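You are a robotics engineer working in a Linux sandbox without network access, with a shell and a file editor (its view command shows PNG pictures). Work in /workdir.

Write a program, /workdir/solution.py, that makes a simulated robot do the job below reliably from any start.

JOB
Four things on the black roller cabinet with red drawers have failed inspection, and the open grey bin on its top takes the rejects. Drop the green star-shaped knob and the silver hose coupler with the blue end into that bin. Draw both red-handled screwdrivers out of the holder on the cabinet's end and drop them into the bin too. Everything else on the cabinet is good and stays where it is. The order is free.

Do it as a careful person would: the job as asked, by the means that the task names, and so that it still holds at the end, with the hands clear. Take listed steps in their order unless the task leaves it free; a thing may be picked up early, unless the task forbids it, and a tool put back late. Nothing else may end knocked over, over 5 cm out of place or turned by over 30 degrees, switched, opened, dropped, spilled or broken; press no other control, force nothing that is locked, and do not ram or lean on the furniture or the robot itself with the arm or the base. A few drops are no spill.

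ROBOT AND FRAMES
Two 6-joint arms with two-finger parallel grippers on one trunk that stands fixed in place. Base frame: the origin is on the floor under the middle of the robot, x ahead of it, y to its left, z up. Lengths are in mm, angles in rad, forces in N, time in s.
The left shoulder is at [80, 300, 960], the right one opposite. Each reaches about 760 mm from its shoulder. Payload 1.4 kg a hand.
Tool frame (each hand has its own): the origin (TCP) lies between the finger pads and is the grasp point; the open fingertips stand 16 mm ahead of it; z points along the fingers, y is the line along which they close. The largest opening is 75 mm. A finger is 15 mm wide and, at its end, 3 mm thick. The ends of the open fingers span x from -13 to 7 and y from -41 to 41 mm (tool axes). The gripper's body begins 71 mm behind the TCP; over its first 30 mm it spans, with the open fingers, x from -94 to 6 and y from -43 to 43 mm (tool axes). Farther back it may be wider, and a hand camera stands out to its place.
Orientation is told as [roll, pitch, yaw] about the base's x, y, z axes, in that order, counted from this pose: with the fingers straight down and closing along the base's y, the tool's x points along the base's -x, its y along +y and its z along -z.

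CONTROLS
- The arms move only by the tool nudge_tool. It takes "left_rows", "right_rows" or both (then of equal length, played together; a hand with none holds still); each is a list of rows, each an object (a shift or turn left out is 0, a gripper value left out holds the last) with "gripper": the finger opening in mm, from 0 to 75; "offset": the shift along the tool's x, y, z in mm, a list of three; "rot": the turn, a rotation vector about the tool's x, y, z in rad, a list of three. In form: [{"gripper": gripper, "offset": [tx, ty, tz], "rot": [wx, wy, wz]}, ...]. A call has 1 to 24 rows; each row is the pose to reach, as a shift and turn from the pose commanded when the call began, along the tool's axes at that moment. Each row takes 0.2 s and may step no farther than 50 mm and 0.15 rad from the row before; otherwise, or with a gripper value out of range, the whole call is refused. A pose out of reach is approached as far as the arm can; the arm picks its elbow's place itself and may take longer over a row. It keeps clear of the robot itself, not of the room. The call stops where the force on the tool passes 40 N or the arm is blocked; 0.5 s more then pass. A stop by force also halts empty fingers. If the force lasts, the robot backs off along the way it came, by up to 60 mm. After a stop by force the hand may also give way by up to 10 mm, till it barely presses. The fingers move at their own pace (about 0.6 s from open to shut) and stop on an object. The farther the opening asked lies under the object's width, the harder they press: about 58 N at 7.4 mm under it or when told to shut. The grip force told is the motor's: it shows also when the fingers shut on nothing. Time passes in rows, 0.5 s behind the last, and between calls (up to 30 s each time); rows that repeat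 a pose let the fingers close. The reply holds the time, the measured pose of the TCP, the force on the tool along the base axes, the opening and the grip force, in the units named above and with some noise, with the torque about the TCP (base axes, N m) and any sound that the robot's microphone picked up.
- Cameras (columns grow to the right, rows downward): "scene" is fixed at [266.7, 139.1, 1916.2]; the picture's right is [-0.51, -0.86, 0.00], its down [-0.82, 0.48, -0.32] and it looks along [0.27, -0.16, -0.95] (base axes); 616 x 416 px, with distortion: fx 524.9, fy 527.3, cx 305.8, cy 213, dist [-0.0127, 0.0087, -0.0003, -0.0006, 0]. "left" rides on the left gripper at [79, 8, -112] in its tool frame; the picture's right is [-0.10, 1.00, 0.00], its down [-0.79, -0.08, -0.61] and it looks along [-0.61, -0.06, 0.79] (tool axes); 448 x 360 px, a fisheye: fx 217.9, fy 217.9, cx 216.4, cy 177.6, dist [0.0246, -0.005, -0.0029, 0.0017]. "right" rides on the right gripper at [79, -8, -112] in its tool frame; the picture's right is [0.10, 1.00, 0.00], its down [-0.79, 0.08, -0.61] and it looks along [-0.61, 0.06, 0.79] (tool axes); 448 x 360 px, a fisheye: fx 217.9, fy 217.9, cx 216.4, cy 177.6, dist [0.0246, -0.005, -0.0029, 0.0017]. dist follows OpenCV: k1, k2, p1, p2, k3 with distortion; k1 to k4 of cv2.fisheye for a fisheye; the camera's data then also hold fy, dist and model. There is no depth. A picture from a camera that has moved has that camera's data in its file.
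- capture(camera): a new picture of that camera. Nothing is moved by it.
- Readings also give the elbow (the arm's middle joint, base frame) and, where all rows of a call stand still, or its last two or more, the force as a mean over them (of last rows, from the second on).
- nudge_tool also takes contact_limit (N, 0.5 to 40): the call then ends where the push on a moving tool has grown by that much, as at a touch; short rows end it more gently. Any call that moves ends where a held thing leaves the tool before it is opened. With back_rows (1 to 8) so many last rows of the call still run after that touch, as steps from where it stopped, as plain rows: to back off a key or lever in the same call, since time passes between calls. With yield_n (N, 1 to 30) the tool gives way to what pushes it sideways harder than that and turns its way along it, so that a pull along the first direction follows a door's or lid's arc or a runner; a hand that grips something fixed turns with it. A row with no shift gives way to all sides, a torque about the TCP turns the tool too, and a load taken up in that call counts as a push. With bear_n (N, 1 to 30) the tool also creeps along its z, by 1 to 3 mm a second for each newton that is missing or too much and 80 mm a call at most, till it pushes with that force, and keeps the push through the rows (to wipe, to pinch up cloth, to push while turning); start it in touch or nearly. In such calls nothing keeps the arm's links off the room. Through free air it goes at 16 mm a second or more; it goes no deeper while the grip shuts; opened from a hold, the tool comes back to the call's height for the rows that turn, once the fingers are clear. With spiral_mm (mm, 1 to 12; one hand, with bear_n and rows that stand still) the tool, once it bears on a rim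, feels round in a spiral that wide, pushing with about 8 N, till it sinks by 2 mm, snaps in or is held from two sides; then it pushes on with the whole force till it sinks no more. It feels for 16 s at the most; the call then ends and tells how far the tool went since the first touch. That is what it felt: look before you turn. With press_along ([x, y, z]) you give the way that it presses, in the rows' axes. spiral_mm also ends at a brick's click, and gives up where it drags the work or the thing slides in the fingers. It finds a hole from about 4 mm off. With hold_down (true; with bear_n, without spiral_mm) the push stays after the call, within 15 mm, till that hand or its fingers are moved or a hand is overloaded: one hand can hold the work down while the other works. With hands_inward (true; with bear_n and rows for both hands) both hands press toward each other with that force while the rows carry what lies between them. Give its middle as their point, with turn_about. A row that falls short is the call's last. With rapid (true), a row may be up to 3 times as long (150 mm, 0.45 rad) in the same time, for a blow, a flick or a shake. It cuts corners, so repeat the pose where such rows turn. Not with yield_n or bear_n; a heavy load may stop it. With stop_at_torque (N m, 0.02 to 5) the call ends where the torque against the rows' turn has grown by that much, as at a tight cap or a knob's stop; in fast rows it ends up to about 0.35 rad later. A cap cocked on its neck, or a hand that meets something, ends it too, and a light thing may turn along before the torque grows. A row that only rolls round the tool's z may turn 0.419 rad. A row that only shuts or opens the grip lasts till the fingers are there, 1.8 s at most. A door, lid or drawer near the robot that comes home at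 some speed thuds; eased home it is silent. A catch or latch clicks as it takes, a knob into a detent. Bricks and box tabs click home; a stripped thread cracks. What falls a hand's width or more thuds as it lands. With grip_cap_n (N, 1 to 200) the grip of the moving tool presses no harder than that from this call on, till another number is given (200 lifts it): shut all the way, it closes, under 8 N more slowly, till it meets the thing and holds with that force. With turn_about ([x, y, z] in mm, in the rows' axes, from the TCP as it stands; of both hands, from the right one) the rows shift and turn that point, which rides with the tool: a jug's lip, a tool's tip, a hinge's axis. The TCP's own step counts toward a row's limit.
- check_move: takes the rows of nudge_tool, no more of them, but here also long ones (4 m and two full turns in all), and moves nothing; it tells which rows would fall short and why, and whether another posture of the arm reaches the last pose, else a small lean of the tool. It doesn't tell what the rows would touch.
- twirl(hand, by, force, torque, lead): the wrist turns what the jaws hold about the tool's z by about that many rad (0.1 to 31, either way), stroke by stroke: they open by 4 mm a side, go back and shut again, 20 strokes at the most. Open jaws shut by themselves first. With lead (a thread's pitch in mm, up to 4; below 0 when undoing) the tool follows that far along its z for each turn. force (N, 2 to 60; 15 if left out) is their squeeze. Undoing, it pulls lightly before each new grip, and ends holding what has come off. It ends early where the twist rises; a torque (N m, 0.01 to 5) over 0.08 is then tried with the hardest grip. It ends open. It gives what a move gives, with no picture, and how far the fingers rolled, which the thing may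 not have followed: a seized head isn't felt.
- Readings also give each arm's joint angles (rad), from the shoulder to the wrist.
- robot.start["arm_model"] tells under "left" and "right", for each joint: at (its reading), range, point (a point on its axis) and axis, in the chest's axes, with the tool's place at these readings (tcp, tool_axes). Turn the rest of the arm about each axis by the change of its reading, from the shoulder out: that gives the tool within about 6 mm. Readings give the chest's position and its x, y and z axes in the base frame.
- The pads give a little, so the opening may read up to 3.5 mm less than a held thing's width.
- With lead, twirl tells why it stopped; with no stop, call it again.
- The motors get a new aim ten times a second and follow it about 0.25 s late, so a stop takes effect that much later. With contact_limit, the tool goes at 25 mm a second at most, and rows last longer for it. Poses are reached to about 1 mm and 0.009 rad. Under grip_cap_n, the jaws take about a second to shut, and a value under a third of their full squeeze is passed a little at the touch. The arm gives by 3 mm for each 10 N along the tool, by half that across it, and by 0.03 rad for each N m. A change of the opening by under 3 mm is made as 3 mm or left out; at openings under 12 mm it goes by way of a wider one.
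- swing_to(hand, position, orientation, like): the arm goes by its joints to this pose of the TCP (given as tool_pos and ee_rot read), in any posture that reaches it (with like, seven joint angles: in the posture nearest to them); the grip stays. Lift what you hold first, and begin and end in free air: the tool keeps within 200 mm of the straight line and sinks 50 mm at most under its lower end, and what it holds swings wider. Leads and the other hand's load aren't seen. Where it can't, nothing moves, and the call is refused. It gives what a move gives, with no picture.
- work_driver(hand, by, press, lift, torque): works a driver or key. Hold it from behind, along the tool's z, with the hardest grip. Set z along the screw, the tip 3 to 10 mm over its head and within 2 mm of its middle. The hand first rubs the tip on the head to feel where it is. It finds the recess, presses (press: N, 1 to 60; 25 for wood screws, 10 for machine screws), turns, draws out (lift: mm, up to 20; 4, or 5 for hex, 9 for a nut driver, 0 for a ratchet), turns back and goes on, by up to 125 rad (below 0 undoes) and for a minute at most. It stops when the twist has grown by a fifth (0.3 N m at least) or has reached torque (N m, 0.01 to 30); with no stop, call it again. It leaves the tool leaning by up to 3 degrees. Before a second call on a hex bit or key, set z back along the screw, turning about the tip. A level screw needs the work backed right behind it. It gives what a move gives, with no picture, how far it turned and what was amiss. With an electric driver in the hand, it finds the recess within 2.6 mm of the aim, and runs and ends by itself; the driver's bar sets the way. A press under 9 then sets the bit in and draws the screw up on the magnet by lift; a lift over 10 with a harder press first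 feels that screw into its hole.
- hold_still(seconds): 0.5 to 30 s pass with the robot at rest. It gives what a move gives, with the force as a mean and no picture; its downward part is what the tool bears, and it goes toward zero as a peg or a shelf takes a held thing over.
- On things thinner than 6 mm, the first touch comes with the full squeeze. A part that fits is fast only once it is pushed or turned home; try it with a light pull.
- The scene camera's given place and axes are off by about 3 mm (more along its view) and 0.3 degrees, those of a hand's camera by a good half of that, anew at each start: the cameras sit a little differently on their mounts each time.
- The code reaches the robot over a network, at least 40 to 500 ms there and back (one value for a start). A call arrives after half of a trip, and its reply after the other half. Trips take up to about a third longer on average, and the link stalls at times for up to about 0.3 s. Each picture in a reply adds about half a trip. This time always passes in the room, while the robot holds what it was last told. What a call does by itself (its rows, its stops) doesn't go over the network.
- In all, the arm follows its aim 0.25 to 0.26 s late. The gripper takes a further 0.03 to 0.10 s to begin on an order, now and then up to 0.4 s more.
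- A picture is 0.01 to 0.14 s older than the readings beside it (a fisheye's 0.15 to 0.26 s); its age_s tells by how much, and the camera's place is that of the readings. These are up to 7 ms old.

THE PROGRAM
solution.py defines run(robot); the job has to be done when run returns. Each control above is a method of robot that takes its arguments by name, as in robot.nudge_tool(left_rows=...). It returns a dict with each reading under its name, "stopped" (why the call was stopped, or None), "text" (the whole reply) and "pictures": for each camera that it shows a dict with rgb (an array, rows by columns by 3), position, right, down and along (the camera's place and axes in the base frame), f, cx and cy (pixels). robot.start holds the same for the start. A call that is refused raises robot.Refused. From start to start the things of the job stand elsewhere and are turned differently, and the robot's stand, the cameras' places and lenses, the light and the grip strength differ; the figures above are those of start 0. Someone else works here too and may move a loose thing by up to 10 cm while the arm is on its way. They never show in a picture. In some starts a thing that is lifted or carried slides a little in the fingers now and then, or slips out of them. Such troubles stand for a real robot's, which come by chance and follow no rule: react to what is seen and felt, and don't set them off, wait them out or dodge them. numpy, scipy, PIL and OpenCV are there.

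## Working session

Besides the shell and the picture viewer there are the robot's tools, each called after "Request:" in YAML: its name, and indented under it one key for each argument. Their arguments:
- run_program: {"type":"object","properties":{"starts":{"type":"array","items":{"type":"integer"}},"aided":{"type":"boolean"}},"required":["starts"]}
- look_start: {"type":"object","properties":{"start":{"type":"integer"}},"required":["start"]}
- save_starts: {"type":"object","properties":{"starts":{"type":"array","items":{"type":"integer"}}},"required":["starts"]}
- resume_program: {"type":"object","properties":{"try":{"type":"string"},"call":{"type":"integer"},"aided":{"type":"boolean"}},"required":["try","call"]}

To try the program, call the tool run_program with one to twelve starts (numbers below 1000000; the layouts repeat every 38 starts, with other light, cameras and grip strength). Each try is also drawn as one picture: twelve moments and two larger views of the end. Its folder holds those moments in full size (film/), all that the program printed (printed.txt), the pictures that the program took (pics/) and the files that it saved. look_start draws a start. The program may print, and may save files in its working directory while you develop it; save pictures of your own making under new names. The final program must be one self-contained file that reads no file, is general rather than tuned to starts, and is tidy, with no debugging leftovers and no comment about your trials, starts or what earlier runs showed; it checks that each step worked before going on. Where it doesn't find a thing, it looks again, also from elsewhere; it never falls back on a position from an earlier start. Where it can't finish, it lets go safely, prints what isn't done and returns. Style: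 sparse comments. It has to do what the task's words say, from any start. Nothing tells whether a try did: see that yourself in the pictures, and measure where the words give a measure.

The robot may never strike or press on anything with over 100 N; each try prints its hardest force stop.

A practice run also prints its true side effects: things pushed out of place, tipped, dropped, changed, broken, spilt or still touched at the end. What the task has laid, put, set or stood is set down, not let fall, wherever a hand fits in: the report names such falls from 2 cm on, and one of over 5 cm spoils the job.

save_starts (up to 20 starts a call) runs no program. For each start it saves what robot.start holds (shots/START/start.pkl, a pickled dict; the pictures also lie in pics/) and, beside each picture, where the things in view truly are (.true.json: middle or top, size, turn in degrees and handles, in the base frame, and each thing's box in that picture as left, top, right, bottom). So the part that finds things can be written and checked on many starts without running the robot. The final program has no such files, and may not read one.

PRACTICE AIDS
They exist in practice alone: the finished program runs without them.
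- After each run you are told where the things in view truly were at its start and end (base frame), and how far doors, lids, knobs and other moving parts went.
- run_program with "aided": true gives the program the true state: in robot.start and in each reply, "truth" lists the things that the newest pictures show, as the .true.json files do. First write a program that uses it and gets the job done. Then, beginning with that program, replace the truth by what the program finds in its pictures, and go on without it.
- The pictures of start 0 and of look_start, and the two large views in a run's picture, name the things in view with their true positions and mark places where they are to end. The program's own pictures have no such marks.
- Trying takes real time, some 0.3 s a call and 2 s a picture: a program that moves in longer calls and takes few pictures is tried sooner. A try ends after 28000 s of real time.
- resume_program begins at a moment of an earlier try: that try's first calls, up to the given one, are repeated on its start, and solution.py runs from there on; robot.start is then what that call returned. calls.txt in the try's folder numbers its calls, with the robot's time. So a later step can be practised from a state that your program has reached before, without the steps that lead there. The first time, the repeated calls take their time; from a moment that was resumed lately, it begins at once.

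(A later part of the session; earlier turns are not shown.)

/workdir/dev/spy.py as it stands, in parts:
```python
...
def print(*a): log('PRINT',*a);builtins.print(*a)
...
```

```bash
cd /workdir/dev && cat p3.py p3b.py
```

```text
# ---------------------------------------------------------------- seeing

def ramp(value, low, high):
    return np.clip((value - low) / (high - low), 0, 1)


def cone(z0, r0, z1, r1):
    a = np.arange(12) * np.pi / 6
    return np.concatenate([np.c_[r * np.cos(a), r * np.sin(a), z + 0 * a] for z, r in ((z0, r0), (z1, r1))])


def star_point(k):
    a, r = (k + np.array([0, -0.5, 0, 0.5])) * 2 * np.pi / KNOB_POINTS, np.array([0, KNOB_VALLEY, KNOB_TIP, KNOB_VALLEY])
    return np.concatenate([np.c_[r * np.cos(a), r * np.sin(a), z + 0 * a] for z in (-KNOB_HALF, KNOB_HALF)])


def bin_blocks():
    xs, ys = np.linspace(-1, 1, 4), [-BIN_Y, BIN_SLOPE_Y, -7, 54, BIN_Y]
    for i, j, k in zip(*grid(range(3), range(4), range(2))):
        x, y, up = grid(xs[i:i + 2], ys[j:j + 2], (k / 2, k / 2 + 0.5))
        lip = (BIN_LIP * (up == 1) * (y >= BIN_SLOPE_Y))
        top = np.interp(y, [-BIN_Y, BIN_SLOPE_Y], [BIN_FRONT, BIN_TOP])
        yield np.c_[x * (BIN_X + lip), y, TRAY_Z + up * (top - TRAY_Z)]


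def shapes():
    """For each kind its convex pieces, which of them show its colour, and that colour."""
    driver = [cone(*a, *b) for a, b in zip(HANDLE, HANDLE[1:])] + [cone(HANDLE[-1, 0], CAP_RADIUS, DRIVER_CAP, CAP_RADIUS)]
    red = [1] * (len(driver) - 1) + [0]
    seated = np.maximum(driver, [-np.inf, -np.inf, RIM_Z - SEATED_Z])
    pair = np.concatenate([seated + [0, side * POCKET_STEP / 2, 0] for side in (-1, 1)])
    coupler = [cone(-COUPLER_HALF, 15, COUPLER_BLUE, COUPLER_RADIUS - 1),
               cone(COUPLER_BLUE, COUPLER_RADIUS, COUPLER_HALF, COUPLER_RADIUS)]
    blocks = list(bin_blocks())
    label = [np.stack(grid((x, x + 40), (-BIN_Y - 1, -BIN_Y), (z, z + 21)), -1) for x in (-60, -20, 20) for z in TRAY_Z + np.r_[0, 21]]
    return {"knob": (np.array([star_point(k) for k in range(KNOB_POINTS)]), [1] * KNOB_POINTS, "green"),
            "coupler": (np.array(coupler), [0, 1], "blue"),
            "screwdriver": (np.array(driver), red, "red"),
            "seated": (seated, red, "red"),
            "pair": (pair, red * 2, "red"),
            "bin": (np.array(blocks + label), [1] * len(blocks) + [0] * len(label), "slate")}


SHAPES = shapes()


def coloured_corners(thing):
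    pieces, coloured, _ = SHAPES[thing.kind]
    return thing.at(pieces[np.flatnonzero(coloured)].reshape(-1, 3))


class View:
    """A picture with its camera and its maps of colours."""

    def __init__(self, picture):
        self.pos = np.array(picture["position"], float)
        self.axes = np.array([picture["right"], picture["down"], picture["along"]], float)
        self.focal = np.array([picture["f"], picture.get("fy", picture["f"])], float)
        self.centre = np.array([picture["cx"], picture["cy"]], float)
        self.dist = np.r_[picture.get("dist", []), np.zeros(5)][:5]
        self.fisheye = picture.get("model") == "fisheye"
        rgb = cv2.GaussianBlur(picture["rgb"].astype(np.float32), (0, 0), 0.7) + 1
        height, width = rgb.shape[:2]
        self.size = np.array([width, height])
        # The dark parts of the scene and, for a hand's camera, its own gripper are neutral grey.
        grey = (rgb[-height // 4:, width // 3:-width // 4] if self.fisheye else rgb).reshape(-1, 3)
        grey = grey[(grey[:, 1] > 20) & (grey[:, 1] <= max(np.percentile(grey[:, 1], 25), 100))]
        r, g, b = np.moveaxis(rgb / np.median(grey / grey[:, 1:2], 0), -1, 0)
        cool = cv2.GaussianBlur((b - r) / (b + r + 20), (0, 0), 0.7)
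        bluish, deep = ramp((b - r) / (b + 15), 0.42, 0.54), ramp((b - g) / (np.abs(b - r) + 1), 0.52, 0.6)
        # The folds of a sky-blue cloth are as deep a blue as the coupler's end.
        cloth = cv2.erode(((bluish > 0.5) & (deep == 0)).astype(np.uint8), np.ones((3, 3), np.uint8))
        self.light = (r + g + b) / 3
        self.vivid = (np.max([r, g, b], 0) - np.min([r, g, b], 0)) / (self.light + 20)
        self.colours = {
            "green": ramp((g - np.maximum(r, b)) / (g + 15), 0.22, 0.36),
            "blue": bluish * deep * (1 - cv2.dilate(cloth, np.ones((11, 11), np.uint8))),
            "red": ramp((r - np.maximum(g, b)) / (r + 8), 0.27, 0.44) * ramp((r - g) / (np.abs(r - b) + 1), 0.76, 0.84),
            "slate": ramp(cool, 0.04, 0.09) * ramp(cool, 0.3, 0.22) * ramp((b - g) / (b + 15), 0.28, 0.2) * (b > g)}
        self.blocked = np.zeros((height, width), np.uint8)

    def project(self, points):
        x, y, z = np.moveaxis((points - self.pos) @ self.axes.T, -1, 0)
        k = self.dist
        if self.fisheye:
            off = np.hypot(x, y) + 1e-9
            angle = np.arctan2(off, z)
            s = np.minimum(angle, 1.5) ** 2
            scale = angle * (1 + s * (k[0] + s * (k[1] + s * (k[2] + s * k[3])))) / off
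            u, v = x * scale, y * scale
        else:
            x, y = x / z, y / z
            s = x * x + y * y
            scale = 1 + s * (k[0] + s * (k[1] + s * k[4]))
            u = x * scale + 2 * k[2] * x * y + k[3] * (s + 2 * x * x)
            v = y * scale + 2 * k[3] * x * y + k[2] * (s + 2 * y * y)
        return np.stack([u, v], -1) * self.focal + self.centre

    def ray(self, pixel):
        aim = np.array(pixel, float)
        for _ in range(6):
            flat = (aim - self.centre) / self.focal
            off = np.linalg.norm(flat) + 1e-9
            ray = np.r_[flat, off / np.tan(off) if self.fisheye else 1] @ self.axes
            aim += pixel - self.project(self.pos + ray)
        return unit(ray)

    def shows(self, points):
        uv = self.project(points)
        inside = np.all((uv > 2) & (uv < self.size - 3), -1)
        return inside & (unit(points - self.pos) @ self.axes[2] > 0.4)

    def sample(self, image, points):
        uv = self.project(points).astype(np.float32)
        return cv2.remap(image, uv.reshape(-1, uv.shape[-2], 2), None, cv2.INTER_LINEAR).reshape(uv.shape[:-1] + image.shape[2:])

    def exposes(self, points):
        return self.shows(points) & (self.sample(self.blocked, points) == 0)

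    def block(self, pieces):
        """Mark what these convex pieces may hide."""
        for piece in pieces:
            cv2.fillConvexPoly(self.blocked, cv2.convexHull(np.rint(self.project(piece)).astype(np.int32)), 1)

    def on_level(self, ray, height):
        return self.pos + ray * (height - self.pos[2]) / ray[2]

    def blobs(self, colour, height):
        """Ray, place and area (both as if at the given height) of each patch of a colour."""
        _, _, stats, centres = cv2.connectedComponentsWithStats((self.colours[colour] > 0.5).astype(np.uint8))
        for area, centre in zip(stats[1:, cv2.CC_STAT_AREA], centres[1:]):
            if area >= 8 and (ray := self.ray(centre))[2] < -0.25 and self.pos[2] > height:
                place = self.on_level(ray, height)
                yield ray, place, area * np.sum((place - self.pos) ** 2) / self.focal[0] ** 2


class Match:
    """Compares the outline of a thing near a given pose with its colour in one view."""

    def __init__(self, view, thing, margin, beside=()):
        pieces, _, colour = SHAPES[thing.kind]
        corners = thing.at(pieces.reshape(-1, 3))
        uv = view.project(corners)
        pad = margin * view.focal[0] / np.linalg.norm(corners - view.pos, axis=1).min()
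        self.view = view
        self.low = np.clip(uv.min(0) - pad, 0, view.size - 2).astype(int)
        high = np.clip(uv.max(0) + pad, self.low + 2, view.size).astype(int)
        self.zoom = int(np.clip(240 // (high - self.low).max(), 1, 4))
        self.colour, free = (
            cv2.resize(image[self.low[1]:high[1], self.low[0]:high[0]].astype(np.float32), None, fx=self.zoom, fy=self.zoom)
            for image in (view.colours[colour], 1 - view.blocked))
        for neighbour in beside:
            free *= 1 - self.paint(neighbour)
        self.colour, self.plain = self.colour * free, (1 - self.colour) * free
        # A part of the thing may be hidden, so missing colour counts for less than colour found.
        self.worth = self.colour - 0.5 * self.plain

    def paint(self, thing):
        pieces, coloured, _ = SHAPES[thing.kind]
        corners = thing.at(pieces)
        uv = np.rint(16 * ((self.view.project(corners) - self.low + 0.5) * self.zoom - 0.5)).astype(np.int32)
        mask = np.zeros(self.colour.shape, np.uint8)
        for i in np.argsort(-np.linalg.norm(corners.mean(1) - self.view.pos, axis=1)):
            cv2.fillConvexPoly(mask, cv2.convexHull(uv[i]), coloured[i], shift=4)
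        return mask

    def score(self, thing):
        return float(np.vdot(self.worth, self.paint(thing).astype(np.float32))) / self.zoom ** 2

    def overlap(self, thing):
        """The colour found within the outline, as a share of the outline and the colour that spills over it."""
        mask = self.paint(thing)
        reach = 2 * int(0.2 * np.sqrt(mask.sum())) + 3
        near = cv2.dilate(mask, np.ones((reach, reach), np.uint8))
        return float((self.colour * mask).sum() / ((self.colour * near).sum() + (self.plain * mask).sum() + 8 * self.zoom ** 2))


def search(score, steps, rounds=(1, 0.4)):
    """The mix of the given steps that scores best."""
    count = len(steps)
    best = np.zeros(count)
    for size in rounds:
        simplex = best + size * np.r_[np.zeros((1, count)), np.eye(count)]
        options = {"initial_simplex": simplex, "xatol": 0.03, "fatol": np.inf, "maxfev": 45 * count}
        best = minimize(lambda mix: -score(mix @ steps), best, method="Nelder-Mead", options=options).x
    return best @ steps


def twists(shifts=(), turns=(), step=6.0, angle=0.15):
    return np.array([np.r_[step * unit(d), 0, 0, 0] for d in shifts] + [np.r_[0, 0, 0, angle * unit(d)] for d in turns])


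LEVEL = ((1, 0, 0), (0, 1, 0))


def fit(views, seeds, steps, beside=(), keep=2, margin=35):
    """The pose that best explains the views, refined from the best seeds along steps(seed), and its score."""
    matches = [Match(view, seeds[0], margin, beside) for view in views]

    def score(thing):
        return sum(match.score(thing) for match in matches)

    seeds = sorted(seeds, key=score, reverse=True)[:keep]
    fits = [seed.nudged(search(lambda twist: score(seed.nudged(twist)), steps(seed))) for seed in seeds]
    best = max(fits, key=score)
    return best, score(best)


def overlap(view, thing, beside=()):
    return Match(view, thing, 30, beside).overlap(thing)


# ---------------------------------------------------------------- finding

def rim_contrast(view, pos, rot):
    """How well cabinet poses explain the picture: the rims are grey strips between sharp edges."""
    edges = [(x, side * y, 0, side * way) for x in np.arange(20, 500, 12) for side in (-1, 1)
             for y, way in ((CABINET_HALF, 1), (CABINET_HALF - SIDE_RIM, -1))]
    edges += [(x, y, way, 0) for y in np.arange(-200, 201, 12) for x, way in ((0, -1), (END_RIM, 1))]
    x, y, off_x, off_y = np.array(edges, float).T
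    points = np.c_[x, y, RIM_Z + 0 * x] @ inverse(rot) + pos[..., None, :]
    off = np.c_[off_x, off_y, 0 * x] @ inverse(rot)
    step = np.log((view.sample(view.light, points - 3 * off) + 10) / (view.sample(view.light, points + 3 * off) + 10))
    tint = np.minimum(view.sample(view.vivid, points - 8 * off), 0.6)
    return np.mean((np.sqrt(np.abs(step)) - tint) * view.shows(points), -1)


def find_cabinet(view):
    """The cabinet's frame and the holder's place across it, from the two handles and the rims; or None."""
    pairs = []
    for _, place, area in view.blobs("red", 975):
        if 300 < area < 7000 and np.hypot(*place[:2]) < 850:
            seeds = [Thing("pair", np.r_[place[:2], SEATED_Z] + turn(2, yaw) @ [0, side, 0], turn(2, yaw))
                     for yaw in np.arange(8) * np.pi / 8 for side in (0, -17, 17)]
            pair, _ = fit([view], seeds, lambda _: twists(LEVEL, [UP], angle=0.3))
            pairs.append((overlap(view, pair), pair))
    found = []
    for quality, pair in sorted(pairs, key=lambda entry: -entry[0])[:3]:
        if quality < 0.5:
            break
        flip, yaw, across = grid((0, np.pi), np.arange(-0.24, 0.25, 0.015), np.arange(-180, 181, 4.0))
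        rot = turn(2, flip + yaw) @ pair.rot
        pos = pair.pos * [1, 1, 0] + apply(rot, np.c_[POCKET_OUT + 0 * yaw, -across, 0 * yaw])
        best = np.argmax(rim_contrast(view, pos, rot))
        coarse = Thing("cabinet", pos[best], rot[best])

        def score(twist):
            cabinet = coarse.nudged(twist)
            return rim_contrast(view, cabinet.pos, cabinet.rot) - 1e-3 * (cabinet.local(pair.pos)[0] + POCKET_OUT) ** 2

        twist = search(score, twists(LEVEL, [UP], 2, 0.01))
        cabinet = coarse.nudged(twist)
        found.append((quality * score(twist), cabinet, cabinet.local(pair.pos)[1]))
    return max(found, key=lambda entry: entry[0])[1:] if found else None


def fit_bin(view, seeds, margin=60):
    return fit([view], seeds, lambda _: twists(LEVEL, [UP], angle=0.08), margin=margin)[0]


def find_bin(view, world):
    blobs = [(area, place) for _, place, area in view.blobs("slate", 950) if area > 8000 and world.off_tray(place) < 0]
    if not blobs:
        return None
    place = max(blobs, key=lambda entry: entry[0])[1]
    found = fit_bin(view, [on_tray("bin", *place[:2], yaw) for yaw in np.arange(12) * np.pi / 12])
    found = fit_bin(view, [found, found.nudged([0, 0, 0, 0, 0, np.pi])])
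    return found if overlap(view, found) > 0.5 else None


def track_bin(view, last):
    """The bin in a view that shows only a part of it; the very same object if it has not moved."""
    if overlap(view, last) > max(0.3, 0.9 * overlap(view, fit_bin(view, [last]))):
        return last
    shifts = np.arange(-100, 101, 25)
    return fit_bin(view, [last] + [last.nudged([x, y, 0, 0, 0, yaw]) for x, y, yaw in zip(*grid(shifts, shifts, (-0.4, 0, 0.4)))], 140)


def find_clutter(view, world):
    """Boxes in the cabinet's frame round whatever else lies on its top, taken as half as high as long."""
    cell = 8
    x, y = np.meshgrid(np.arange(END_RIM + 14, RACK_X, cell), np.arange(-184, 185, cell), indexing="ij")
    points = world.cabinet.at(np.stack([x, y, RIM_Z + 0 * x], -1))
    known = np.zeros(view.light.shape, np.uint8)
    for thing in world.things + [world.bin]:
        corners = thing.at(SHAPES[thing.kind][0].reshape(-1, 3))
        cv2.fillConvexPoly(known, cv2.convexHull(view.project(corners).astype(np.int32)), 1)
    free = view.sample(cv2.dilate(known, np.ones((13, 13), np.uint8)), points) == 0
    light, shown = view.sample(view.light, points), view.shows(points)
    odd = (view.sample(view.vivid, points) > 0.5) | (light > 1.9 * np.median(light[free & shown])) | ~shown
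    count, labels = cv2.connectedComponents((odd & free).astype(np.uint8))
    boxes = []
    for cells in (labels == label for label in range(1, count)):
        if cells.sum() >= 10:
            size = max(np.ptp(x[cells]), np.ptp(y[cells])) + cell
            boxes.append((x[cells].min() - cell, x[cells].max() + cell, y[cells].min() - cell, y[cells].max() + cell,
                          TRAY_Z + min(0.55 * size, 150)))
    return boxes


def find_seated(view, world):
    """The screwdrivers that stand in the holder."""
    seeds = [Thing(kind, world.cabinet.at([-POCKET_OUT, world.holder_y + side * POCKET_STEP / 2, SEATED_Z]), world.cabinet.rot)
             for kind, side in (("pair", 0), ("seated", -1), ("seated", 1))]
    if not view.shows(seeds[0].pos):
        return []
    best, _ = max((fit([view], [seed], lambda _: twists(LEVEL, step=3)) for seed in seeds), key=lambda entry: entry[1])
    if overlap(view, best) < 0.5 or min(np.linalg.norm(best.pos - seed.pos) for seed in seeds) > 15:
        return []
    sides = (-1, 1) if best.kind == "pair" else (0,)
    return [Thing("screwdriver", best.at([0, side * POCKET_STEP / 2, 0]), best.rot) for side in sides]


def resting_poses(kind):
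    """The ways in which a thing can rest on the tray, as orientations with the height of its origin."""
    lying = turn(2, np.arange(16) * np.pi / 8) @ turn(1, np.pi / 2)
    if kind == "knob":
        return ([(turn(2, yaw), TRAY_Z + KNOB_HALF) for yaw in (0, 0.3, 0.6)]
                + [(rot @ turn(2, np.pi / KNOB_POINTS), TRAY_Z + 25) for rot in lying[:8]])
    ends = [(rot, TRAY_Z + COUPLER_HALF) for rot in (np.eye(3), turn(0, np.pi))] if kind == "coupler" else []
    return ends + [(rot, TRAY_Z + WIDTH[kind] / 2) for rot in lying]


def on_ray(view, ray, kind, rot, height):
    """The thing, so turned and so high, with the middle of its colour on the ray."""
    middle = coloured_corners(Thing(kind, np.zeros(3), rot)).mean(0)
    return Thing(kind, view.on_level(ray, height + middle[2]) - middle, rot)


def fit_resting(views, ray, kind, beside=()):
    seeds = [on_ray(views[0], ray, kind, *pose) for pose in resting_poses(kind)]
    return fit(views, seeds, lambda _: twists(LEVEL, [UP], angle=0.2), beside, keep=4, margin=80 if kind == "screwdriver" else 40)


def fit_any_pose(views, thing, beside):
    """The pose of a thing seen from several sides, be it resting on the tray or leaning on something."""
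    first = views[0]
    ray = unit(coloured_corners(thing).mean(0) - first.pos)
    resting, resting_score = fit_resting(views, ray, thing.kind, beside)
    seeds = [resting] + [on_ray(first, ray, thing.kind, rot, height) for height in np.arange(TRAY_Z + 20, BIN_TOP + 30, 16)
                         for rot in Rotation.random(120, 0).as_matrix()]

    def steps(seed):
        return twists(np.eye(3), seed.rot.T if seed.kind == "knob" else seed.rot.T[:2], angle=0.25)

    free, free_score = fit(views, seeds, steps, beside, keep=6, margin=110)
    return free if free_score > 1.12 * resting_score else resting


def find_loose(view, world, kind):
    """Things of a kind that lie outside the bin, and how many at least show inside it."""

    def count(area):
        return min(int(area > 0.15 * FACE[kind]) + int(area > 1.2 * FACE[kind]), WANTED[kind])

    found = find_seated(view, world) if kind == "screwdriver" else []
    binned = 0.0
    for ray, place, area in sorted(view.blobs(SHAPES[kind][2], TRAY_Z + 20), key=lambda blob: -blob[2]):
        x, y, _ = world.cabinet.local(place)
        if world.off_bin(view.on_level(ray, BIN_FRONT)) < 0:
            binned += area
        elif (0.06 < area / FACE[kind] < 2.5 and world.off_tray(place) < 28 and x < RACK_X
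              and len(found) + count(binned) < WANTED[kind]):
            thing, _ = fit_resting([view], ray, kind, found)
            cluttered = any(box_distance(x, y, TRAY_Z, box) < 0 for box in world.clutter)
            if overlap(view, thing, found) > (0.6 if cluttered else 0.45 if kind == "screwdriver" else 0.15):
                found.append(thing)
    return found, count(binned)


def outline(world, thing):
    """What to expect of a thing in a picture: two handles in the holder show as one patch."""
    if not world.in_holder(thing):
        return thing
    seated = [t.pos for t in world.things if world.in_holder(t)]
    return Thing("pair" if len(seated) == 2 else "seated", np.mean(seated, 0), thing.rot)


def landmarks(world):
    """One outline of each kind, of the things that stand as the fixed camera can tell for sure."""
    marks = [outline(world, thing) for thing in world.things if thing.axis[2] > 0.95]
    return list({mark.kind: mark for mark in marks}.values()) + [world.bin]


def sight(view, mark):
    """The shift across the line of sight that lays an outline on its picture, and how well it then fits."""
    point = coloured_corners(mark).mean(0)
    if not view.shows(point):
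        return np.zeros(3), 0.0
    across = frame_along(point - view.pos).T[:2]
    offsets = np.stack(grid(*[sorted(np.arange(-36, 37, 12), key=abs)] * 2), -1) @ across
    seen, _ = fit([view], [replace(mark, pos=mark.pos + offset) for offset in offsets], lambda _: twists(across), keep=1, margin=50)
    return seen.pos - mark.pos, overlap(view, seen)
```

```bash
cd /workdir/dev && cat spy.py inject.py summ.py mk.sh; ls ../runs | tail -30; grep -n "out of reach\|refused\|REFUS" ../runs/013_start18/trace.txt | head -20
```

```text
import pickle,builtins,time
OUT=open('trace.txt','w')
def log(*a): builtins.print(*a,file=OUT,flush=True)
def print(*a): log('PRINT',*a);builtins.print(*a)
np.set_printoptions(precision=1,suppress=True,linewidth=250)
NAME={'star knob':'knob','quick coupler':'coupler','screwdriver':'screwdriver','order bin':'bin'}
class Spy:
    def __init__(s,robot): s.r=robot;s.start={k:v for k,v in robot.start.items() if k!='truth'};s.Refused=robot.Refused;s.log=[];s.n=0;s.state=dict(robot.start)
    def __getattr__(s,name):
        def f(**kw):
            r=getattr(s.r,name)(**kw);s.n+=1;s.state.update(r)
            if name=='capture':
                s.log.append((s.n,kw['camera'],r['pictures'][kw['camera']],{k:v for k,v in s.state.items() if k not in('pictures','arm_model')}))
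                tr=r.get('truth') or [];tr=tr['things'] if isinstance(tr,dict) else tr
                log(f'  #{s.n} shot',kw['camera'],*([f"{NAME[x['name']][:2]}{np.array(x['centre']).astype(int)}t{x['tilt']}" for x in tr if x['name'] in NAME] if kw['camera']=='scene' else []))
            elif name=='nudge_tool':
                h='left' if 'left_rows' in kw else 'right';extra=[l for l in r['text'].split('\n') if not l.startswith(('left_','right_','left joints','right joints','chest','clock','stops so far'))]
                log(f"  #{s.n} {r['clock']} {h[0]} n{len(kw[h+'_rows'])} {r[h+'_tool_pos']} F{r[h+'_wrist_force']} op{r[h+'_opening']} g{r[h+'_finger_force']}",'STOP '+r['stopped'] if r['stopped'] else '',*extra)
            return {k:v for k,v in r.items() if k!='truth'}
        return f
def desc(t): return f'{t.kind[:2]}{t.pos}'+('' if t.axis[2]>.99 else f'ax{t.axis}')
def wrap(cls,name,after):
    f=getattr(cls,name)
    def g(self,*a,**k):
        r=f(self,*a,**k);after(self,r,*a,**k);return r
    setattr(cls,name,g)
wrap(Job,'survey',lambda j,r:log('SURVEY',r,j.binned.values(),*[desc(t) for t in j.world.things+[j.world.bin] if t]))
wrap(Job,'inspect',lambda j,r,t:log('INSPECT',desc(t),'->',desc(j.world.things[-1])))
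wrap(Job,'choose',lambda j,r:log('CHOOSE',r and (desc(r[0]),r[1].hand,r[1].pos,r[1].rot[:,2],round(float(r[1].score)))))
wrap(Job,'travel',lambda j,r,*a,**k:r or log('TRAVEL FAILED'))
wrap(Job,'close_in',lambda j,r,reach,pos:log('CLOSE_IN',r,pos,j.rig.pose(reach.hand)[0]-pos,round(float(reach.score))))
wrap(Job,'release',lambda j,r,held,d:log('RELEASE',r,desc(held.moved(d.pos,d.rot))))
def _looked(rig,v,hand,marks=()):
    E=rig.calibration[hand].errors;log('LOOK',*[f'{m.kind[:2]}{np.linalg.norm(s):.0f}({q:.2f})' for m in marks for s,q in [sight(v,m)]],'n',len(rig.calibration[hand].sightings),np.degrees(E[:6]),E[6:9])
wrap(Rig,'look',_looked)
def true_things(rig):
    tr=rig.robot.state.get('truth') or [];tr=tr['things'] if isinstance(tr,dict) else tr
    return [x for x in tr if x['name'] in NAME]
def compare(tag,rig,hand,held):
    t=held.moved(*rig.pose(hand));c=t.at([0,0,-75*(t.kind=='screwdriver')]);T=[x for x in true_things(rig) if NAME[x['name']]==t.kind]
    if T:
        x=min(T,key=lambda x:np.linalg.norm(x['centre']-c));log(tag,t.kind[:2],'d',x['centre']-c,'own',(x['centre']-c)@t.rot,'z',x['foot_top_z'],'pred tip',t.at([0,0,-185])[2].round(),'tilt',x['tilt'],'pred',np.degrees(np.arccos(t.axis[2])).round())
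_release=Job.release;_deliver=Job.deliver;_grip=Rig.grip;CUR=[None]
def release(j,held,d):
    if EXTRA: j.rig.capture(d.hand);j.rig.capture('scene');compare('OVER',j.rig,d.hand,held)
    CUR[0]=held;r=_release(j,held,d);CUR[0]=None;return r
def deliver(j,held,g):
    if EXTRA: j.rig.capture(g.hand);j.rig.capture('scene');compare('LIFTED',j.rig,g.hand,held)
    return _deliver(j,held,g)
def grip(rig,hand,opening):
    if EXTRA and CUR[0]: rig.capture('scene');compare('DOWN',rig,hand,CUR[0])
    return _grip(rig,hand,opening)
Job.release=release;Job.deliver=deliver;Rig.grip=grip
_line=Rig.line
def line(rig,hand,pos,rot,step,opening=None,**o):
    p0=rig.reading(hand)[0];lag0=p0-rig.aim[hand][0];r=_line(rig,hand,pos,rot,step,opening,**o)
    goal=rig.calibration[hand].nominal(pos,rot)[0];LAGS.append((step,r,goal-p0,lag0,rig.reading(hand)[0]-goal,rig.joints(hand)));return r
Rig.line=line;LAGS=[]
_run=run
def run(robot):
    spy=Spy(robot)
    try: _run(spy)
    finally: pickle.dump(spy.log,open('log.pkl','wb'));pickle.dump(LAGS,open('lags.pkl','wb'))

_glide=Rig.glide;_pick=Job.pick;PLAN={};NOW=[None,0]
def pick(j,thing,grasp):
    if not PLAN:
        rng=np.random.default_rng(int(j.world.bin.pos[0]*1000)%100000)
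        for k in WANTED: PLAN[k]=[('lift',rng.uniform(.6,1)),('carry',rng.uniform(0.02,.35)),('carry',rng.uniform(.2,.7))][rng.integers(3)]
        log('PLAN',PLAN)
    NOW[:]=[thing.kind,0];return _pick(j,thing,grasp)
def glide(rig,hand,pos,rot,step,opening=None,**o):
    k=NOW[0]
    if k and PLAN.get(k) and rig.holds(hand,k) and step==(16 if PLAN[k][0]=='lift' else 34):
        n=max(int(len(pos)*PLAN[k][1]),3);log('PRINT INJECT',k,PLAN[k]);PLAN[k]=None
        _glide(rig,hand,pos[:n],rot[:n],step,opening,**o)
        _grip(rig,hand,75);_grip(rig,hand,0);return False
    return _glide(rig,hand,pos,rot,step,opening,**o)
Rig.glide=glide;Job.pick=pick
import sys,glob,re,numpy as np
for d in sorted(glob.glob(f'/workdir/runs/{sys.argv[1]}*')):
    L=open(d+'/trace.txt').read().split('\n');print('==',d[14:],len([l for l in L if l.startswith('  #')]),'calls; maxF',max(np.linalg.norm(eval(m)) for m in re.findall(r'F(\[.*?\])','\n'.join(L))).round())
    for l in L:
        show=any(k in l for k in ('PRINT','STOP','FAILED','INSPECT','False','reach')) and 'In the bin' not in l
        if l.startswith(('OVER','LIFTED','DOWN')):
            v=np.array(re.search(r'd \[(.*?)\]',l).group(1).split(),float);show=np.linalg.norm(v)>float(sys.argv[2] if len(sys.argv)>2 else 14)
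        if show: print('   ',re.sub(r' +',' ',l)[:190])
#!/bin/bash
cd /workdir/dev; cat p1.py p2.py p3.py p3b.py p4.py p5.py > ../solution.py
if [ -n "$1" ]; then echo "EXTRA=$1" >> ../solution.py; cat spy.py >> ../solution.py; fi
python3 -m py_compile ../solution.py && wc -l ../solution.py
010_start16
010_start17
010_start18
010_start20
010_start22
010_start23
010_start4
010_start5
010_start7
011_start5
012_start24
012_start25
012_start26
012_start28
012_start29
012_start30
012_start31
012_start32
012_start33
012_start34
012_start35
012_start36
013_start10
013_start13
013_start18
013_start28
013_start3
013_start31
013_start33
013_start37
70:  #51 111.2 l n4 [609.5, 111.7, 999.2] F[-3.1, 1.9, -2.1] op55.1 g0.0  left hand out of reach, approached as far as the arm can: row 1 (row 1: the arm can't take that pose from this posture; short by 0.0 mm and 0.052 rad)
71:  #52 113.8 l n11 [617.2, 110.1, 1108.7] F[-2.3, 2.3, -1.8] op55.1 g0.1  left hand out of reach, approached as far as the arm can: row 10 (row 10: the arm can't take that pose from this posture; short by 6.0 mm and 0.0 rad)
73:PRINT A move was refused: row 1 steps farther than a row can; nothing moved
76:PRINT A move was refused: row 1 steps farther than a row can; nothing moved
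78:  #54 118.4 l n7 [579.9, 103.2, 1136.4] F[1.7, -0.2, -1.2] op55.1 g0.0  left hand out of reach, approached as far as the arm can: row 5 (row 5: the arm can't take that pose from this posture; short by 8.0 mm and 0.0 rad)
79:PRINT A move was refused: row 1 steps farther than a row can; nothing moved
81:PRINT A move was refused: row 1 steps farther than a row can; nothing moved
83:PRINT A move was refused: row 1 steps farther than a row can; nothing moved
85:PRINT A move was refused: row 1 steps farther than a row can; nothing moved
87:PRINT A move was refused: row 1 steps farther than a row can; nothing moved
89:PRINT A move was refused: row 1 steps farther than a row can; nothing moved
91:PRINT A move was refused: row 1 steps farther than a row can; nothing moved
93:PRINT A move was refused: row 1 steps farther than a row can; nothing moved
95:PRINT A move was refused: row 1 steps farther than a row can; nothing moved
97:PRINT A move was refused: row 1 steps farther than a row can; nothing moved
99:PRINT A move was refused: row 1 steps farther than a row can; nothing moved
101:PRINT A move was refused: row 1 steps farther than a row can; nothing moved
103:PRINT A move was refused: row 1 steps farther than a row can; nothing moved
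105:PRINT A move was refused: row 1 steps farther than a row can; nothing moved
107:PRINT A move was refused: row 1 steps farther than a row can; nothing moved
```

```bash
cd /workdir/dev && sed -n 55,84p ../runs/013_start18/trace.txt | cut -c1-260; python3 - <<'E'
import pickle,numpy as np
np.set_printoptions(precision=3,suppress=True,linewidth=200)
L=pickle.load(open('/workdir/runs/013_start18/log.pkl','rb'))
for n,cam,pic,st in L:
    if 44<=n<=60: print(n,cam,st['left_tool_pos'],st['left_ee_rot'],st.get('left_joint angles'))
G=pickle.load(open('/workdir/runs/013_start18/lags.pkl','rb'))
for g in G[:30]: print(g[0],g[1],g[2],g[3],g[4],g[5])
E
head -c 1500 ../runs/013_start18/calls.txt
```

```text
  #39 88.4 l n15 [438.1, 168.2, 988.5] F[-0.8, -0.5, 2.9] op55.1 g0.0 
  #40 shot left
LOOK pa3(0.78) co0(0.00) kn0(0.00) bi66(0.68) n 14 [-0.2  0.  -0.1 -1.4  0.2 -2.4] [-5.6 -0.6  0.2]
  #41 89.5 l n1 [437.1, 168.7, 984.9] F[1.3, 0.4, 1.2] op55.1 g0.1 
  #42 91.9 l n7 [468.4, 192.5, 975.8] F[-0.9, -0.2, -1.1] op55.1 g0.0 
  #43 94.1 l n8 [490.2, 205.4, 977.3] F[-3.8, 1.1, -1.1] op55.1 g0.0 
CLOSE_IN True [488.9 199.4 981.4] [-1.2  0.8 -0.3] -22
  #44 95.7 l n4 [492.0, 204.5, 978.3] F[-1.9, 1.1, 0.5] op30.0 g59.7 
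  #45 98.6 l n12 [494.2, 203.2, 1118.9] F[-0.9, 1.5, -5.2] op29.7 g58.0 
  #46 99.6 l n2 [491.7, 205.9, 1134.7] F[2.5, -2.3, -0.8] op29.7 g58.8 
  #47 103.5 l n15 [604.5, 116.5, 1090.7] F[-6.0, 1.8, -4.1] op28.1 g59.0 
  #48 shot scene co[448 -63 932]t0 bi[620  52 950]t0 kn[415  16 910]t0 sc[ 617   46 1057]t126 sc[518 234 910]t90
  #49 106.8 l n9 [608.3, 110.9, 1016.0] F[-1.2, 0.6, -2.5] op28.1 g59.6 
  #50 108.8 l n7 [607.5, 111.4, 991.6] F[6.8, -3.5, 0.6] op28.1 g59.2 
CLOSE_IN True [607.3 107.2 997.3] [-0.6 -1.   0.3] -32
  #51 111.2 l n4 [609.5, 111.7, 999.2] F[-3.1, 1.9, -2.1] op55.1 g0.0  left hand out of reach, approached as far as the arm can: row 1 (row 1: the arm can't take that pose from this posture; short by 0.0 mm and 0.052 rad)
  #52 113.8 l n11 [617.2, 110.1, 1108.7] F[-2.3, 2.3, -1.8] op55.1 g0.1  left hand out of reach, approached as far as the arm can: row 10 (row 10: the arm can't take that pose from this posture; short by 6.0 mm and 0.0 rad)
RELEASE True sc[610.2 112.  996.2]ax[-0.1  0.9  0.4]
PRINT A move was refused: row 1 steps farther than a row can; nothing moved
TRAVEL FAILED
  #53 116.4 l n7 [591.1, 106.5, 1135.4] F[-0.3, 0.2, 0.6] op55.1 g0.0 
PRINT A move was refused: row 1 steps farther than a row can; nothing moved
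TRAVEL FAILED
  #54 118.4 l n7 [579.9, 103.2, 1136.4] F[1.7, -0.2, -1.2] op55.1 g0.0  left hand out of reach, approached as far as the arm can: row 5 (row 5: the arm can't take that pose from this posture; short by 8.0 mm and 0.0 rad)
PRINT A move was refused: row 1 steps farther than a row can; nothing moved
TRAVEL FAILED
PRINT A move was refused: row 1 steps farther than a row can; nothing moved
  #55 shot scene co[448 -63 932]t0 bi[620  52 950]t0 kn[415  16 910]t0 sc[624  60 916]t177 sc[518 234 910]t90
PRINT A move was refused: row 1 steps farther than a row can; nothing moved
TRAVEL FAILED
48 scene [604.5, 116.5, 1090.7] [-0.81, -0.419, 1.558] [0.419, 0.675, 0.0, 0.717, 1.028, 2.147, 1.573]
55 scene [579.9, 103.2, 1136.4] [-0.825, -0.403, 1.562] [0.466, 0.812, 0.0, 0.251, 1.363, 2.169, 1.62]
57 right [579.9, 103.2, 1136.4] [-0.825, -0.403, 1.562] [0.466, 0.812, 0.0, 0.251, 1.363, 2.169, 1.62]
59 right [579.9, 103.2, 1136.4] [-0.825, -0.403, 1.562] [0.466, 0.812, 0.0, 0.251, 1.363, 2.169, 1.62]
25 True [-0.  0. 90.] [0. 0. 0.] [-1.5  0.1 -5.6] [0.008 0.436 1.323 1.412 0.004 0.006]
25 True [ 0.  0. 90.] [ 0.  -0.1  0. ] [-0.7  0.6 -4.8] [-0.001  0.077  1.787  1.288 -0.007 -0.003]
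6 True [-0.03  -0.737 -4.673] [-0.47   0.854  4.456] [ 0.33  -0.763 -2.527] [-0.626  0.213  1.658  0.851 -0.988 -1.078]
10 True [ 27.792  23.486 -19.172] [-0.14   0.091  1.93 ] [-0.692 -1.386  1.772] [-0.538  0.233  1.725  0.644 -0.962 -0.941]
5 True [ 15.867  13.62  -13.428] [-0.832 -1.295  3.702] [ 0.233 -0.82   0.728] [-0.484  0.247  1.768  0.507 -0.921 -0.846]
16 False [ -0.43    0.369 155.821] [-0.499 -1.615  3.83 ] [ -0.67   -0.069 -52.821] [-0.479  0.261  1.328  0.956 -0.906 -0.843]
6 True [-0.744  1.702 -3.329] [1.815 0.074 2.188] [-0.256 -1.202 -0.271] [-0.753  0.124  2.293 -0.437 -1.308 -0.404]
10 True [35.406 23.741 -4.73 ] [ 1.559 -1.129  1.917] [-4.106  0.059 -4.37 ] [-0.637  0.189  2.297 -0.625 -1.2   -0.263]
5 True [23.034 12.11   1.732] [-2.547 -1.069 -2.452] [-1.234  0.79  -0.232] [-0.57   0.224  2.256 -0.657 -1.136 -0.225]
16 True [ -0.398   0.006 155.12 ] [-1.981 -1.179 -1.685] [  2.598  -1.306 -14.52 ] [-0.566  0.038  1.842 -0.032 -1.122 -0.221]
10 True [-2.598  1.306 14.52 ] [  0.617  -2.485 -16.204] [0.098 1.394 1.28 ] [-0.565  0.017  1.816 -0.011 -1.126 -0.221]
10 True [  3.601  -4.158 -62.03 ] [-3.72   4.211 -7.425] [  0.199  -1.442 -12.67 ] [-0.433  0.58   1.175  0.649 -0.576 -1.643]
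5 True [ -0.246   1.463 -24.704] [ -3.521   2.769 -20.095] [-0.554 -0.963  0.304] [-0.433  0.554  1.331  0.488 -0.577 -1.638]
12 True [-1.28   0.589 98.925] [ -2.074   2.106 -12.191] [ 8.98  -2.189 10.575] [-0.429  0.776  0.477  1.114 -0.579 -1.637]
8 True [-26.323  -1.127  26.303] [ 6.906 -0.083 -1.616] [ 0.223 -2.473  0.397] [-0.457  0.715  0.462  1.198 -0.588 -1.657]
8 False [-27.467   0.013  23.557] [ 7.129 -2.556 -1.219] [ 16.267  -3.313 -22.557] [-0.475  0.704  0.458  1.242 -0.599 -1.667]
8 False [-27.45    0.344  22.918] [0. 0. 0.] [ 27.45   -0.344 -22.918] [-0.475  0.704  0.458  1.242 -0.599 -1.667]
8 False [-27.45    0.344  22.918] [0. 0. 0.] [ 27.45   -0.344 -22.918] [-0.475  0.704  0.458  1.242 -0.599 -1.667]
8 False [-27.45    0.344  22.918] [0. 0. 0.] [ 27.45   -0.344 -22.918] [-0.475  0.704  0.458  1.242 -0.599 -1.667]
8 False [-27.45    0.344  22.918] [0. 0. 0.] [ 27.45   -0.344 -22.918] [-0.475  0.704  0.458  1.242 -0.599 -1.667]
8 False [-27.45    0.344  22.918] [0. 0. 0.] [ 27.45   -0.344 -22.918] [-0.475  0.704  0.458  1.242 -0.599 -1.667]
8 False [-27.45    0.344  22.918] [0. 0. 0.] [ 27.45   -0.344 -22.918] [-0.475  0.704  0.458  1.242 -0.599 -1.667]
8 False [-27.45    0.344  22.918] [0. 0. 0.] [ 27.45   -0.344 -22.918] [-0.475  0.704  0.458  1.242 -0.599 -1.667]
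8 False [-27.45    0.344  22.918] [0. 0. 0.] [ 27.45   -0.344 -22.918] [-0.475  0.704  0.458  1.242 -0.599 -1.667]
8 False [-27.45    0.344  22.918] [0. 0. 0.] [ 27.45   -0.344 -22.918] [-0.475  0.704  0.458  1.242 -0.599 -1.667]
8 False [-27.45    0.344  22.918] [0. 0. 0.] [ 27.45   -0.344 -22.918] [-0.475  0.704  0.458  1.242 -0.599 -1.667]
10 False [  2.272   7.733 -43.579] [-0.441 -1.895  1.962] [ 0.628 -1.033 18.779] [ 0.501  0.516  1.169  1.124 -0.278 -0.674]
10 True [-2.937 -4.774 22.99 ] [0. 0. 0.] [-1.463  0.874 -2.79 ] [ 0.502  0.522  1.074  1.225 -0.268 -0.675]
8 False [-27.45    0.344  22.918] [0. 0. 0.] [ 27.45   -0.344 -22.918] [-0.475  0.704  0.458  1.242 -0.599 -1.667]
8 False [-27.45    0.344  22.918] [0. 0. 0.] [ 27.45   -0.344 -22.918] [-0.475  0.704  0.458  1.242 -0.599 -1.667]
1 1.8 s nudge_tool
2 4.7 s nudge_tool
3 6.6 s nudge_tool
4 9.6 s nudge_tool
5 9.6 s capture
6 10.5 s capture
7 10.8 s capture
8 14.5 s nudge_tool
9 14.6 s capture
10 15.9 s nudge_tool
11 16.2 s capture
12 20.0 s nudge_tool
13 23.4 s nudge_tool
14 23.4 s capture
15 28.9 s nudge_tool
16 32.7 s nudge_tool
17 36.3 s nudge_tool
18 36.4 s capture
19 40.6 s nudge_tool
20 44.4 s nudge_tool
21 44.4 s capture
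22 48.7 s nudge_tool
23 52.5 s nudge_tool
24 52.5 s capture
25 56.5 s nudge_tool
26 60.1 s nudge_tool
27 60.1 s capture
28 65.7 s nudge_tool
29 65.7 s capture
30 67.5 s nudge_tool
31 69.9 s nudge_tool
32 71.8 s nudge_tool
33 73.4 s nudge_tool
34 75.7 s nudge_tool
35 77.3 s nudge_tool
36 79.2 s nudge_tool
37 82.5 s nudge_tool
38 82.5 s capture
39 88.4 s nudge_tool
40 88.4 s capture
41 89.5 s nudge_tool
42 91.9 s nudge_tool
43 94.1 s nudge_tool
44 95.7 s nudge_tool
45 98.6 s nudge_tool
46 99.6 s nudge_tool
47 103.5 s nudge_tool
48 103.5 s capture
49 106.8 s nudge_tool
50 108.8 s nudge_tool
51 111.2 s nudge_tool
52 113.8 s nudge_tool
53 116.4 s nudge_tool
54 118.4 s nudge_tool
55 118.9 s capture
56 127.8 s nudge_tool
57 127.9 s capture
58 130.1 s nudge_tool
59 130.1 s capture
60 132.6 s nudge_tool
61 132.6 s capture
62 137.9 s nudge_tool
63 138.0 s capture
64 144.4 s nudge_tool
65 144.5 s capture
66 147.4 s nudge_tool
67 149.2 s nudge_tool
68 155.2 s nudge_tool
69 155.3 s capture
70 164.5 s nudge_tool
71 164.6 s capture
72 166.9 s nudge_tool
73 167.0 s capture
74 169.3 s nudge_tool
7
```

```bash
cd /workdir/dev && for s in 37 10 13; do echo "=== $s"; grep -n "PRINT\|SURVEY\|INSPECT\|CHOOSE\|CLOSE_IN\|STOP\|PLAN\|shot scene" ../runs/013_start$s/trace.txt | sed 's/  */ /g' | cut -c1-200 | awk '/INJECT coupler/{f=1} f' | head -24; done
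```

```text
=== 37
110:PRINT INJECT coupler ('lift', 0.9021922296740202)
114:PRINT The coupler slipped out while it was lifted.
116: #84 shot scene co[364 36 917]t88 bi[566 28 950]t0 kn[390 73 910]t0 sc[550 32 916]t135 sc[529 54 920]t90
117:SURVEY True dict_values([2, 0, 0]) co[363.9 34.7 917. ]ax[-0.8 0.6 0. ] kn[389. 72.4 910. ] bi[565. 26.2 0. ]
130:INSPECT co[363.9 34.7 917. ]ax[-0.8 0.6 0. ] -> co[364.1 35.4 917. ]ax[-0.8 0.6 0. ]
131:CHOOSE ('co[364.1 35.4 917. ]ax[-0.8 0.6 0. ]', 'left', array([362.3, 38.3, 934.6]), array([ 0.5, 0.1, -0.9]), -34)
138:CLOSE_IN True [362.4 38.5 934.7] [ 0.7 1.1 -0.7] -34
141:PRINT The coupler slipped out while it was lifted.
142: #101 252.9 l n16 [351.2, 39.1, 1000.8] F[-0.2, -0.8, -1.0] op0.0 g41.1 STOP stopped in row 1 (left hand): the held thing left the tool; the commanded pose is now the measured one stopped in row 1
146: #104 shot scene co[391 49 917]t88 bi[566 28 950]t0 kn[432 106 910]t0 sc[550 32 916]t135 sc[529 54 920]t90
147:SURVEY True dict_values([2, 0, 0]) co[392.2 49. 917. ]ax[-0.5 0.8 0. ] kn[430.8 106.2 910. ] bi[565. 26.5 0. ]
160:INSPECT co[392.2 49. 917. ]ax[-0.5 0.8 0. ] -> co[391.6 49.3 917. ]ax[-0.5 0.9 0. ]
161:CHOOSE ('co[391.6 49.3 917. ]ax[-0.5 0.9 0. ]', 'left', array([391.6, 51.7, 930.9]), array([ 0.5, -0.4, -0.8]), -13)
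167:CLOSE_IN True [392.3 52.1 931.2] [ 0.5 -0.7 -0.4] -13
172: #122 shot scene co[ 513 26 1035]t95 bi[566 28 950]t0 kn[432 106 910]t0 sc[550 32 916]t135 sc[529 54 920]t90
175:CLOSE_IN True [547.5 8.4 976.9] [ 0.6 -0.7 0.5] -5
180: #128 shot scene co[597 17 921]t88 bi[566 28 950]t0 kn[432 106 910]t0 sc[548 32 916]t135 sc[529 54 920]t90
181:SURVEY True dict_values([2, 1, 0]) kn[430.6 105.9 910. ] bi[565.1 26.3 0. ]
182:CHOOSE ('kn[430.6 105.9 910. ]', 'left', array([427.3, 110.2, 920.4]), array([ 0.3, -0.4, -0.9]), -6)
189:CLOSE_IN True [427.1 110. 920.4] [-0.7 -1.8 -1.9] -6
191:PRINT INJECT knob ('lift', 0.6423828144526441)
195:PRINT The knob slipped out while it was lifted.
197: #139 shot scene co[597 17 921]t88 bi[566 28 950]t0 kn[429 102 910]t0 sc[548 32 916]t135 sc[529 54 920]t90
198:SURVEY True dict_values([2, 1, 0]) kn[428.9 100.4 910. ] bi[564.9 26.4 0. ]
=== 10
125:PRINT INJECT coupler ('carry', 0.19956553715645706)
130:PRINT The coupler slipped out while it was carried.
132: #94 shot scene co[ 446 -189 917]t88 bi[555 3 950]t0 kn[372 24 910]t0 sc[534 13 916]t177 sc[566 17 916]t90
133:SURVEY True dict_values([2, 0, 0]) co[ 494.3 -199.8 917. ]ax[-1. 0.1 0. ] kn[370.6 28.4 910. ] bi[554.5 8.3 0. ]
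146:INSPECT co[ 494.3 -199.8 917. ]ax[-1. 0.1 0. ] -> co[ 444.4 -188.2 917. ]ax[ 0.9 -0.4 0. ]
147:CHOOSE ('kn[370.6 28.4 910. ]', 'left', array([366.7, 30.9, 920.5]), array([ 0.4, -0.2, -0.9]), -2)
154:CLOSE_IN True [366.5 30.7 920.5] [-0.7 -0.8 -0.8] -2
158:PRINT INJECT knob ('carry', 0.06436661852276858)
163:PRINT The knob slipped out while it was carried.
165: #116 shot scene co[ 446 -189 917]t88 bi[555 3 950]t0 kn[365 47 910]t0 sc[534 13 916]t177 sc[566 17 916]t90
166:SURVEY True dict_values([2, 0, 0]) co[ 495.4 -198.2 917. ]ax[-1. 0. 0.] kn[362.9 52.2 910. ] bi[554.5 8.1 0. ]
179:INSPECT co[ 495.4 -198.2 917. ]ax[-1. 0. 0.] -> co[ 444.2 -187.7 917. ]ax[ 0.9 -0.5 0. ]
191:INSPECT kn[362.9 52.2 910. ] -> kn[362.5 52.3 910. ]
192:CHOOSE ('kn[362.5 52.3 910. ]', 'left', array([360.3, 53.6, 920.3]), array([ 0.2, -0.1, -1. ]), -22)
201:CLOSE_IN True [360.3 53.5 920.3] [ 0.7 -1.5 0.9] -22
205: #144 shot scene co[ 446 -189 917]t88 bi[555 3 950]t0 kn[ 545 -7 1041]t34 sc[534 13 916]t177 sc[566 17 916]t90
208:CLOSE_IN True [541.6 4.4 971.6] [0.8 2.1 0.4] -7
213: #150 shot scene co[ 446 -189 917]t88 bi[555 3 950]t0 kn[559 -6 942]t6 sc[534 13 916]t177 sc[566 17 916]t90
214:SURVEY True dict_values([2, 0, 1]) co[ 495.4 -197.1 917. ]ax[-1. 0. 0.] bi[554.6 8.3 0. ]
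227:INSPECT co[ 495.4 -197.1 917. ]ax[-1. 0. 0.] -> co[ 444.6 -188.3 917. ]ax[ 0.9 -0.5 0. ]
228:CHOOSE ('co[ 444.6 -188.3 917. ]ax[ 0.9 -0.5 0. ]', 'left', array([ 442.4, -189.1, 933.5]), array([ 0.5, -0.6, -0.7]), -41)
235:CLOSE_IN True [ 442.4 -189. 933.5] [-0.5 1.1 0.8] -41
238:PRINT The coupler could not be gripped.
241: #169 shot scene co[ 444 -205 917]t88 bi[555 3 950]t0 kn[559 -6 942]t6 sc[534 13 916]t177 sc[566 17 916]t90
=== 13
137:PRINT INJECT coupler ('lift', 0.9560133662926146)
141:PRINT The coupler slipped out while it was lifted.
143: #103 shot scene co[ 566 -122 917]t88 bi[596 -12 950]t0 kn[359 -29 910]t0 sc[628 17 916]t45 sc[597 -17 916]t135
144:SURVEY True dict_values([2, 0, 0]) co[ 568.7 -124.2 917. ]ax[ 0.5 -0.8 0. ] kn[361. -31. 910.] bi[599.2 -14.8 0. ]
145:INSPECT co[ 568.7 -124.2 917. ]ax[ 0.5 -0.8 0. ] -> kn[361. -31. 910.]
146:CHOOSE ('kn[361. -31. 910.]', 'left', array([358.7, -28.6, 920.5]), array([ 0.2, -0.2, -1. ]), -1)
153:CLOSE_IN True [356.5 -30.8 920.5] [ 0.3 0.3 -1.7] -1
155:PRINT INJECT knob ('lift', 0.9858094280281355)
159:PRINT The knob slipped out while it was lifted.
161: #114 shot scene co[ 566 -122 917]t88 bi[596 -12 950]t0 kn[ 326 -112 910]t180 sc[628 17 916]t45 sc[597 -17 916]t135
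162:SURVEY True dict_values([2, 0, 0]) co[ 568.6 -124.1 917. ]ax[ 0.5 -0.8 0. ] kn[ 329.2 -115.4 910. ] bi[598.6 -14.8 0. ]
163:INSPECT co[ 568.6 -124.1 917. ]ax[ 0.5 -0.8 0. ] -> kn[ 329.2 -115.4 910. ]
174:INSPECT kn[ 329.2 -115.4 910. ] -> kn[ 328.3 -114. 910. ]
175:CHOOSE ('kn[ 328.3 -114. 910. ]', 'right', array([ 326.7, -116. , 920.3]), array([ 0.1, 0.1, -1. ]), -1)
183:CLOSE_IN True [ 327.9 -117. 920.3] [ 0.7 -0.1 1.6] -1
188: #132 shot scene co[ 566 -122 917]t88 bi[596 -12 950]t0 kn[ 532 14 1039]t146 sc[628 17 916]t45 sc[597 -17 916]t135
191:CLOSE_IN True [559.7 19.2 971.6] [0.7 0.6 3.3] -9
196: #138 shot scene co[ 567 -122 917]t88 bi[596 -12 950]t0 kn[518 17 914]t0 sc[628 17 916]t45 sc[597 -17 916]t135
197:SURVEY True dict_values([2, 0, 1]) co[ 570.6 -123.6 917. ]ax[ 0.5 -0.9 0. ] bi[598.7 -14.8 0. ]
198:INSPECT co[ 570.6 -123.6 917. ]ax[ 0.5 -0.9 0. ] -> co[ 570.6 -123.6 917. ]ax[ 0.5 -0.9 0. ]
199:CHOOSE None
200:PRINT What is left is out of the hands' reach.
201:PRINT In the bin: 2 screwdriver.
202:PRINT Not done: 1 coupler not in the bin.
```

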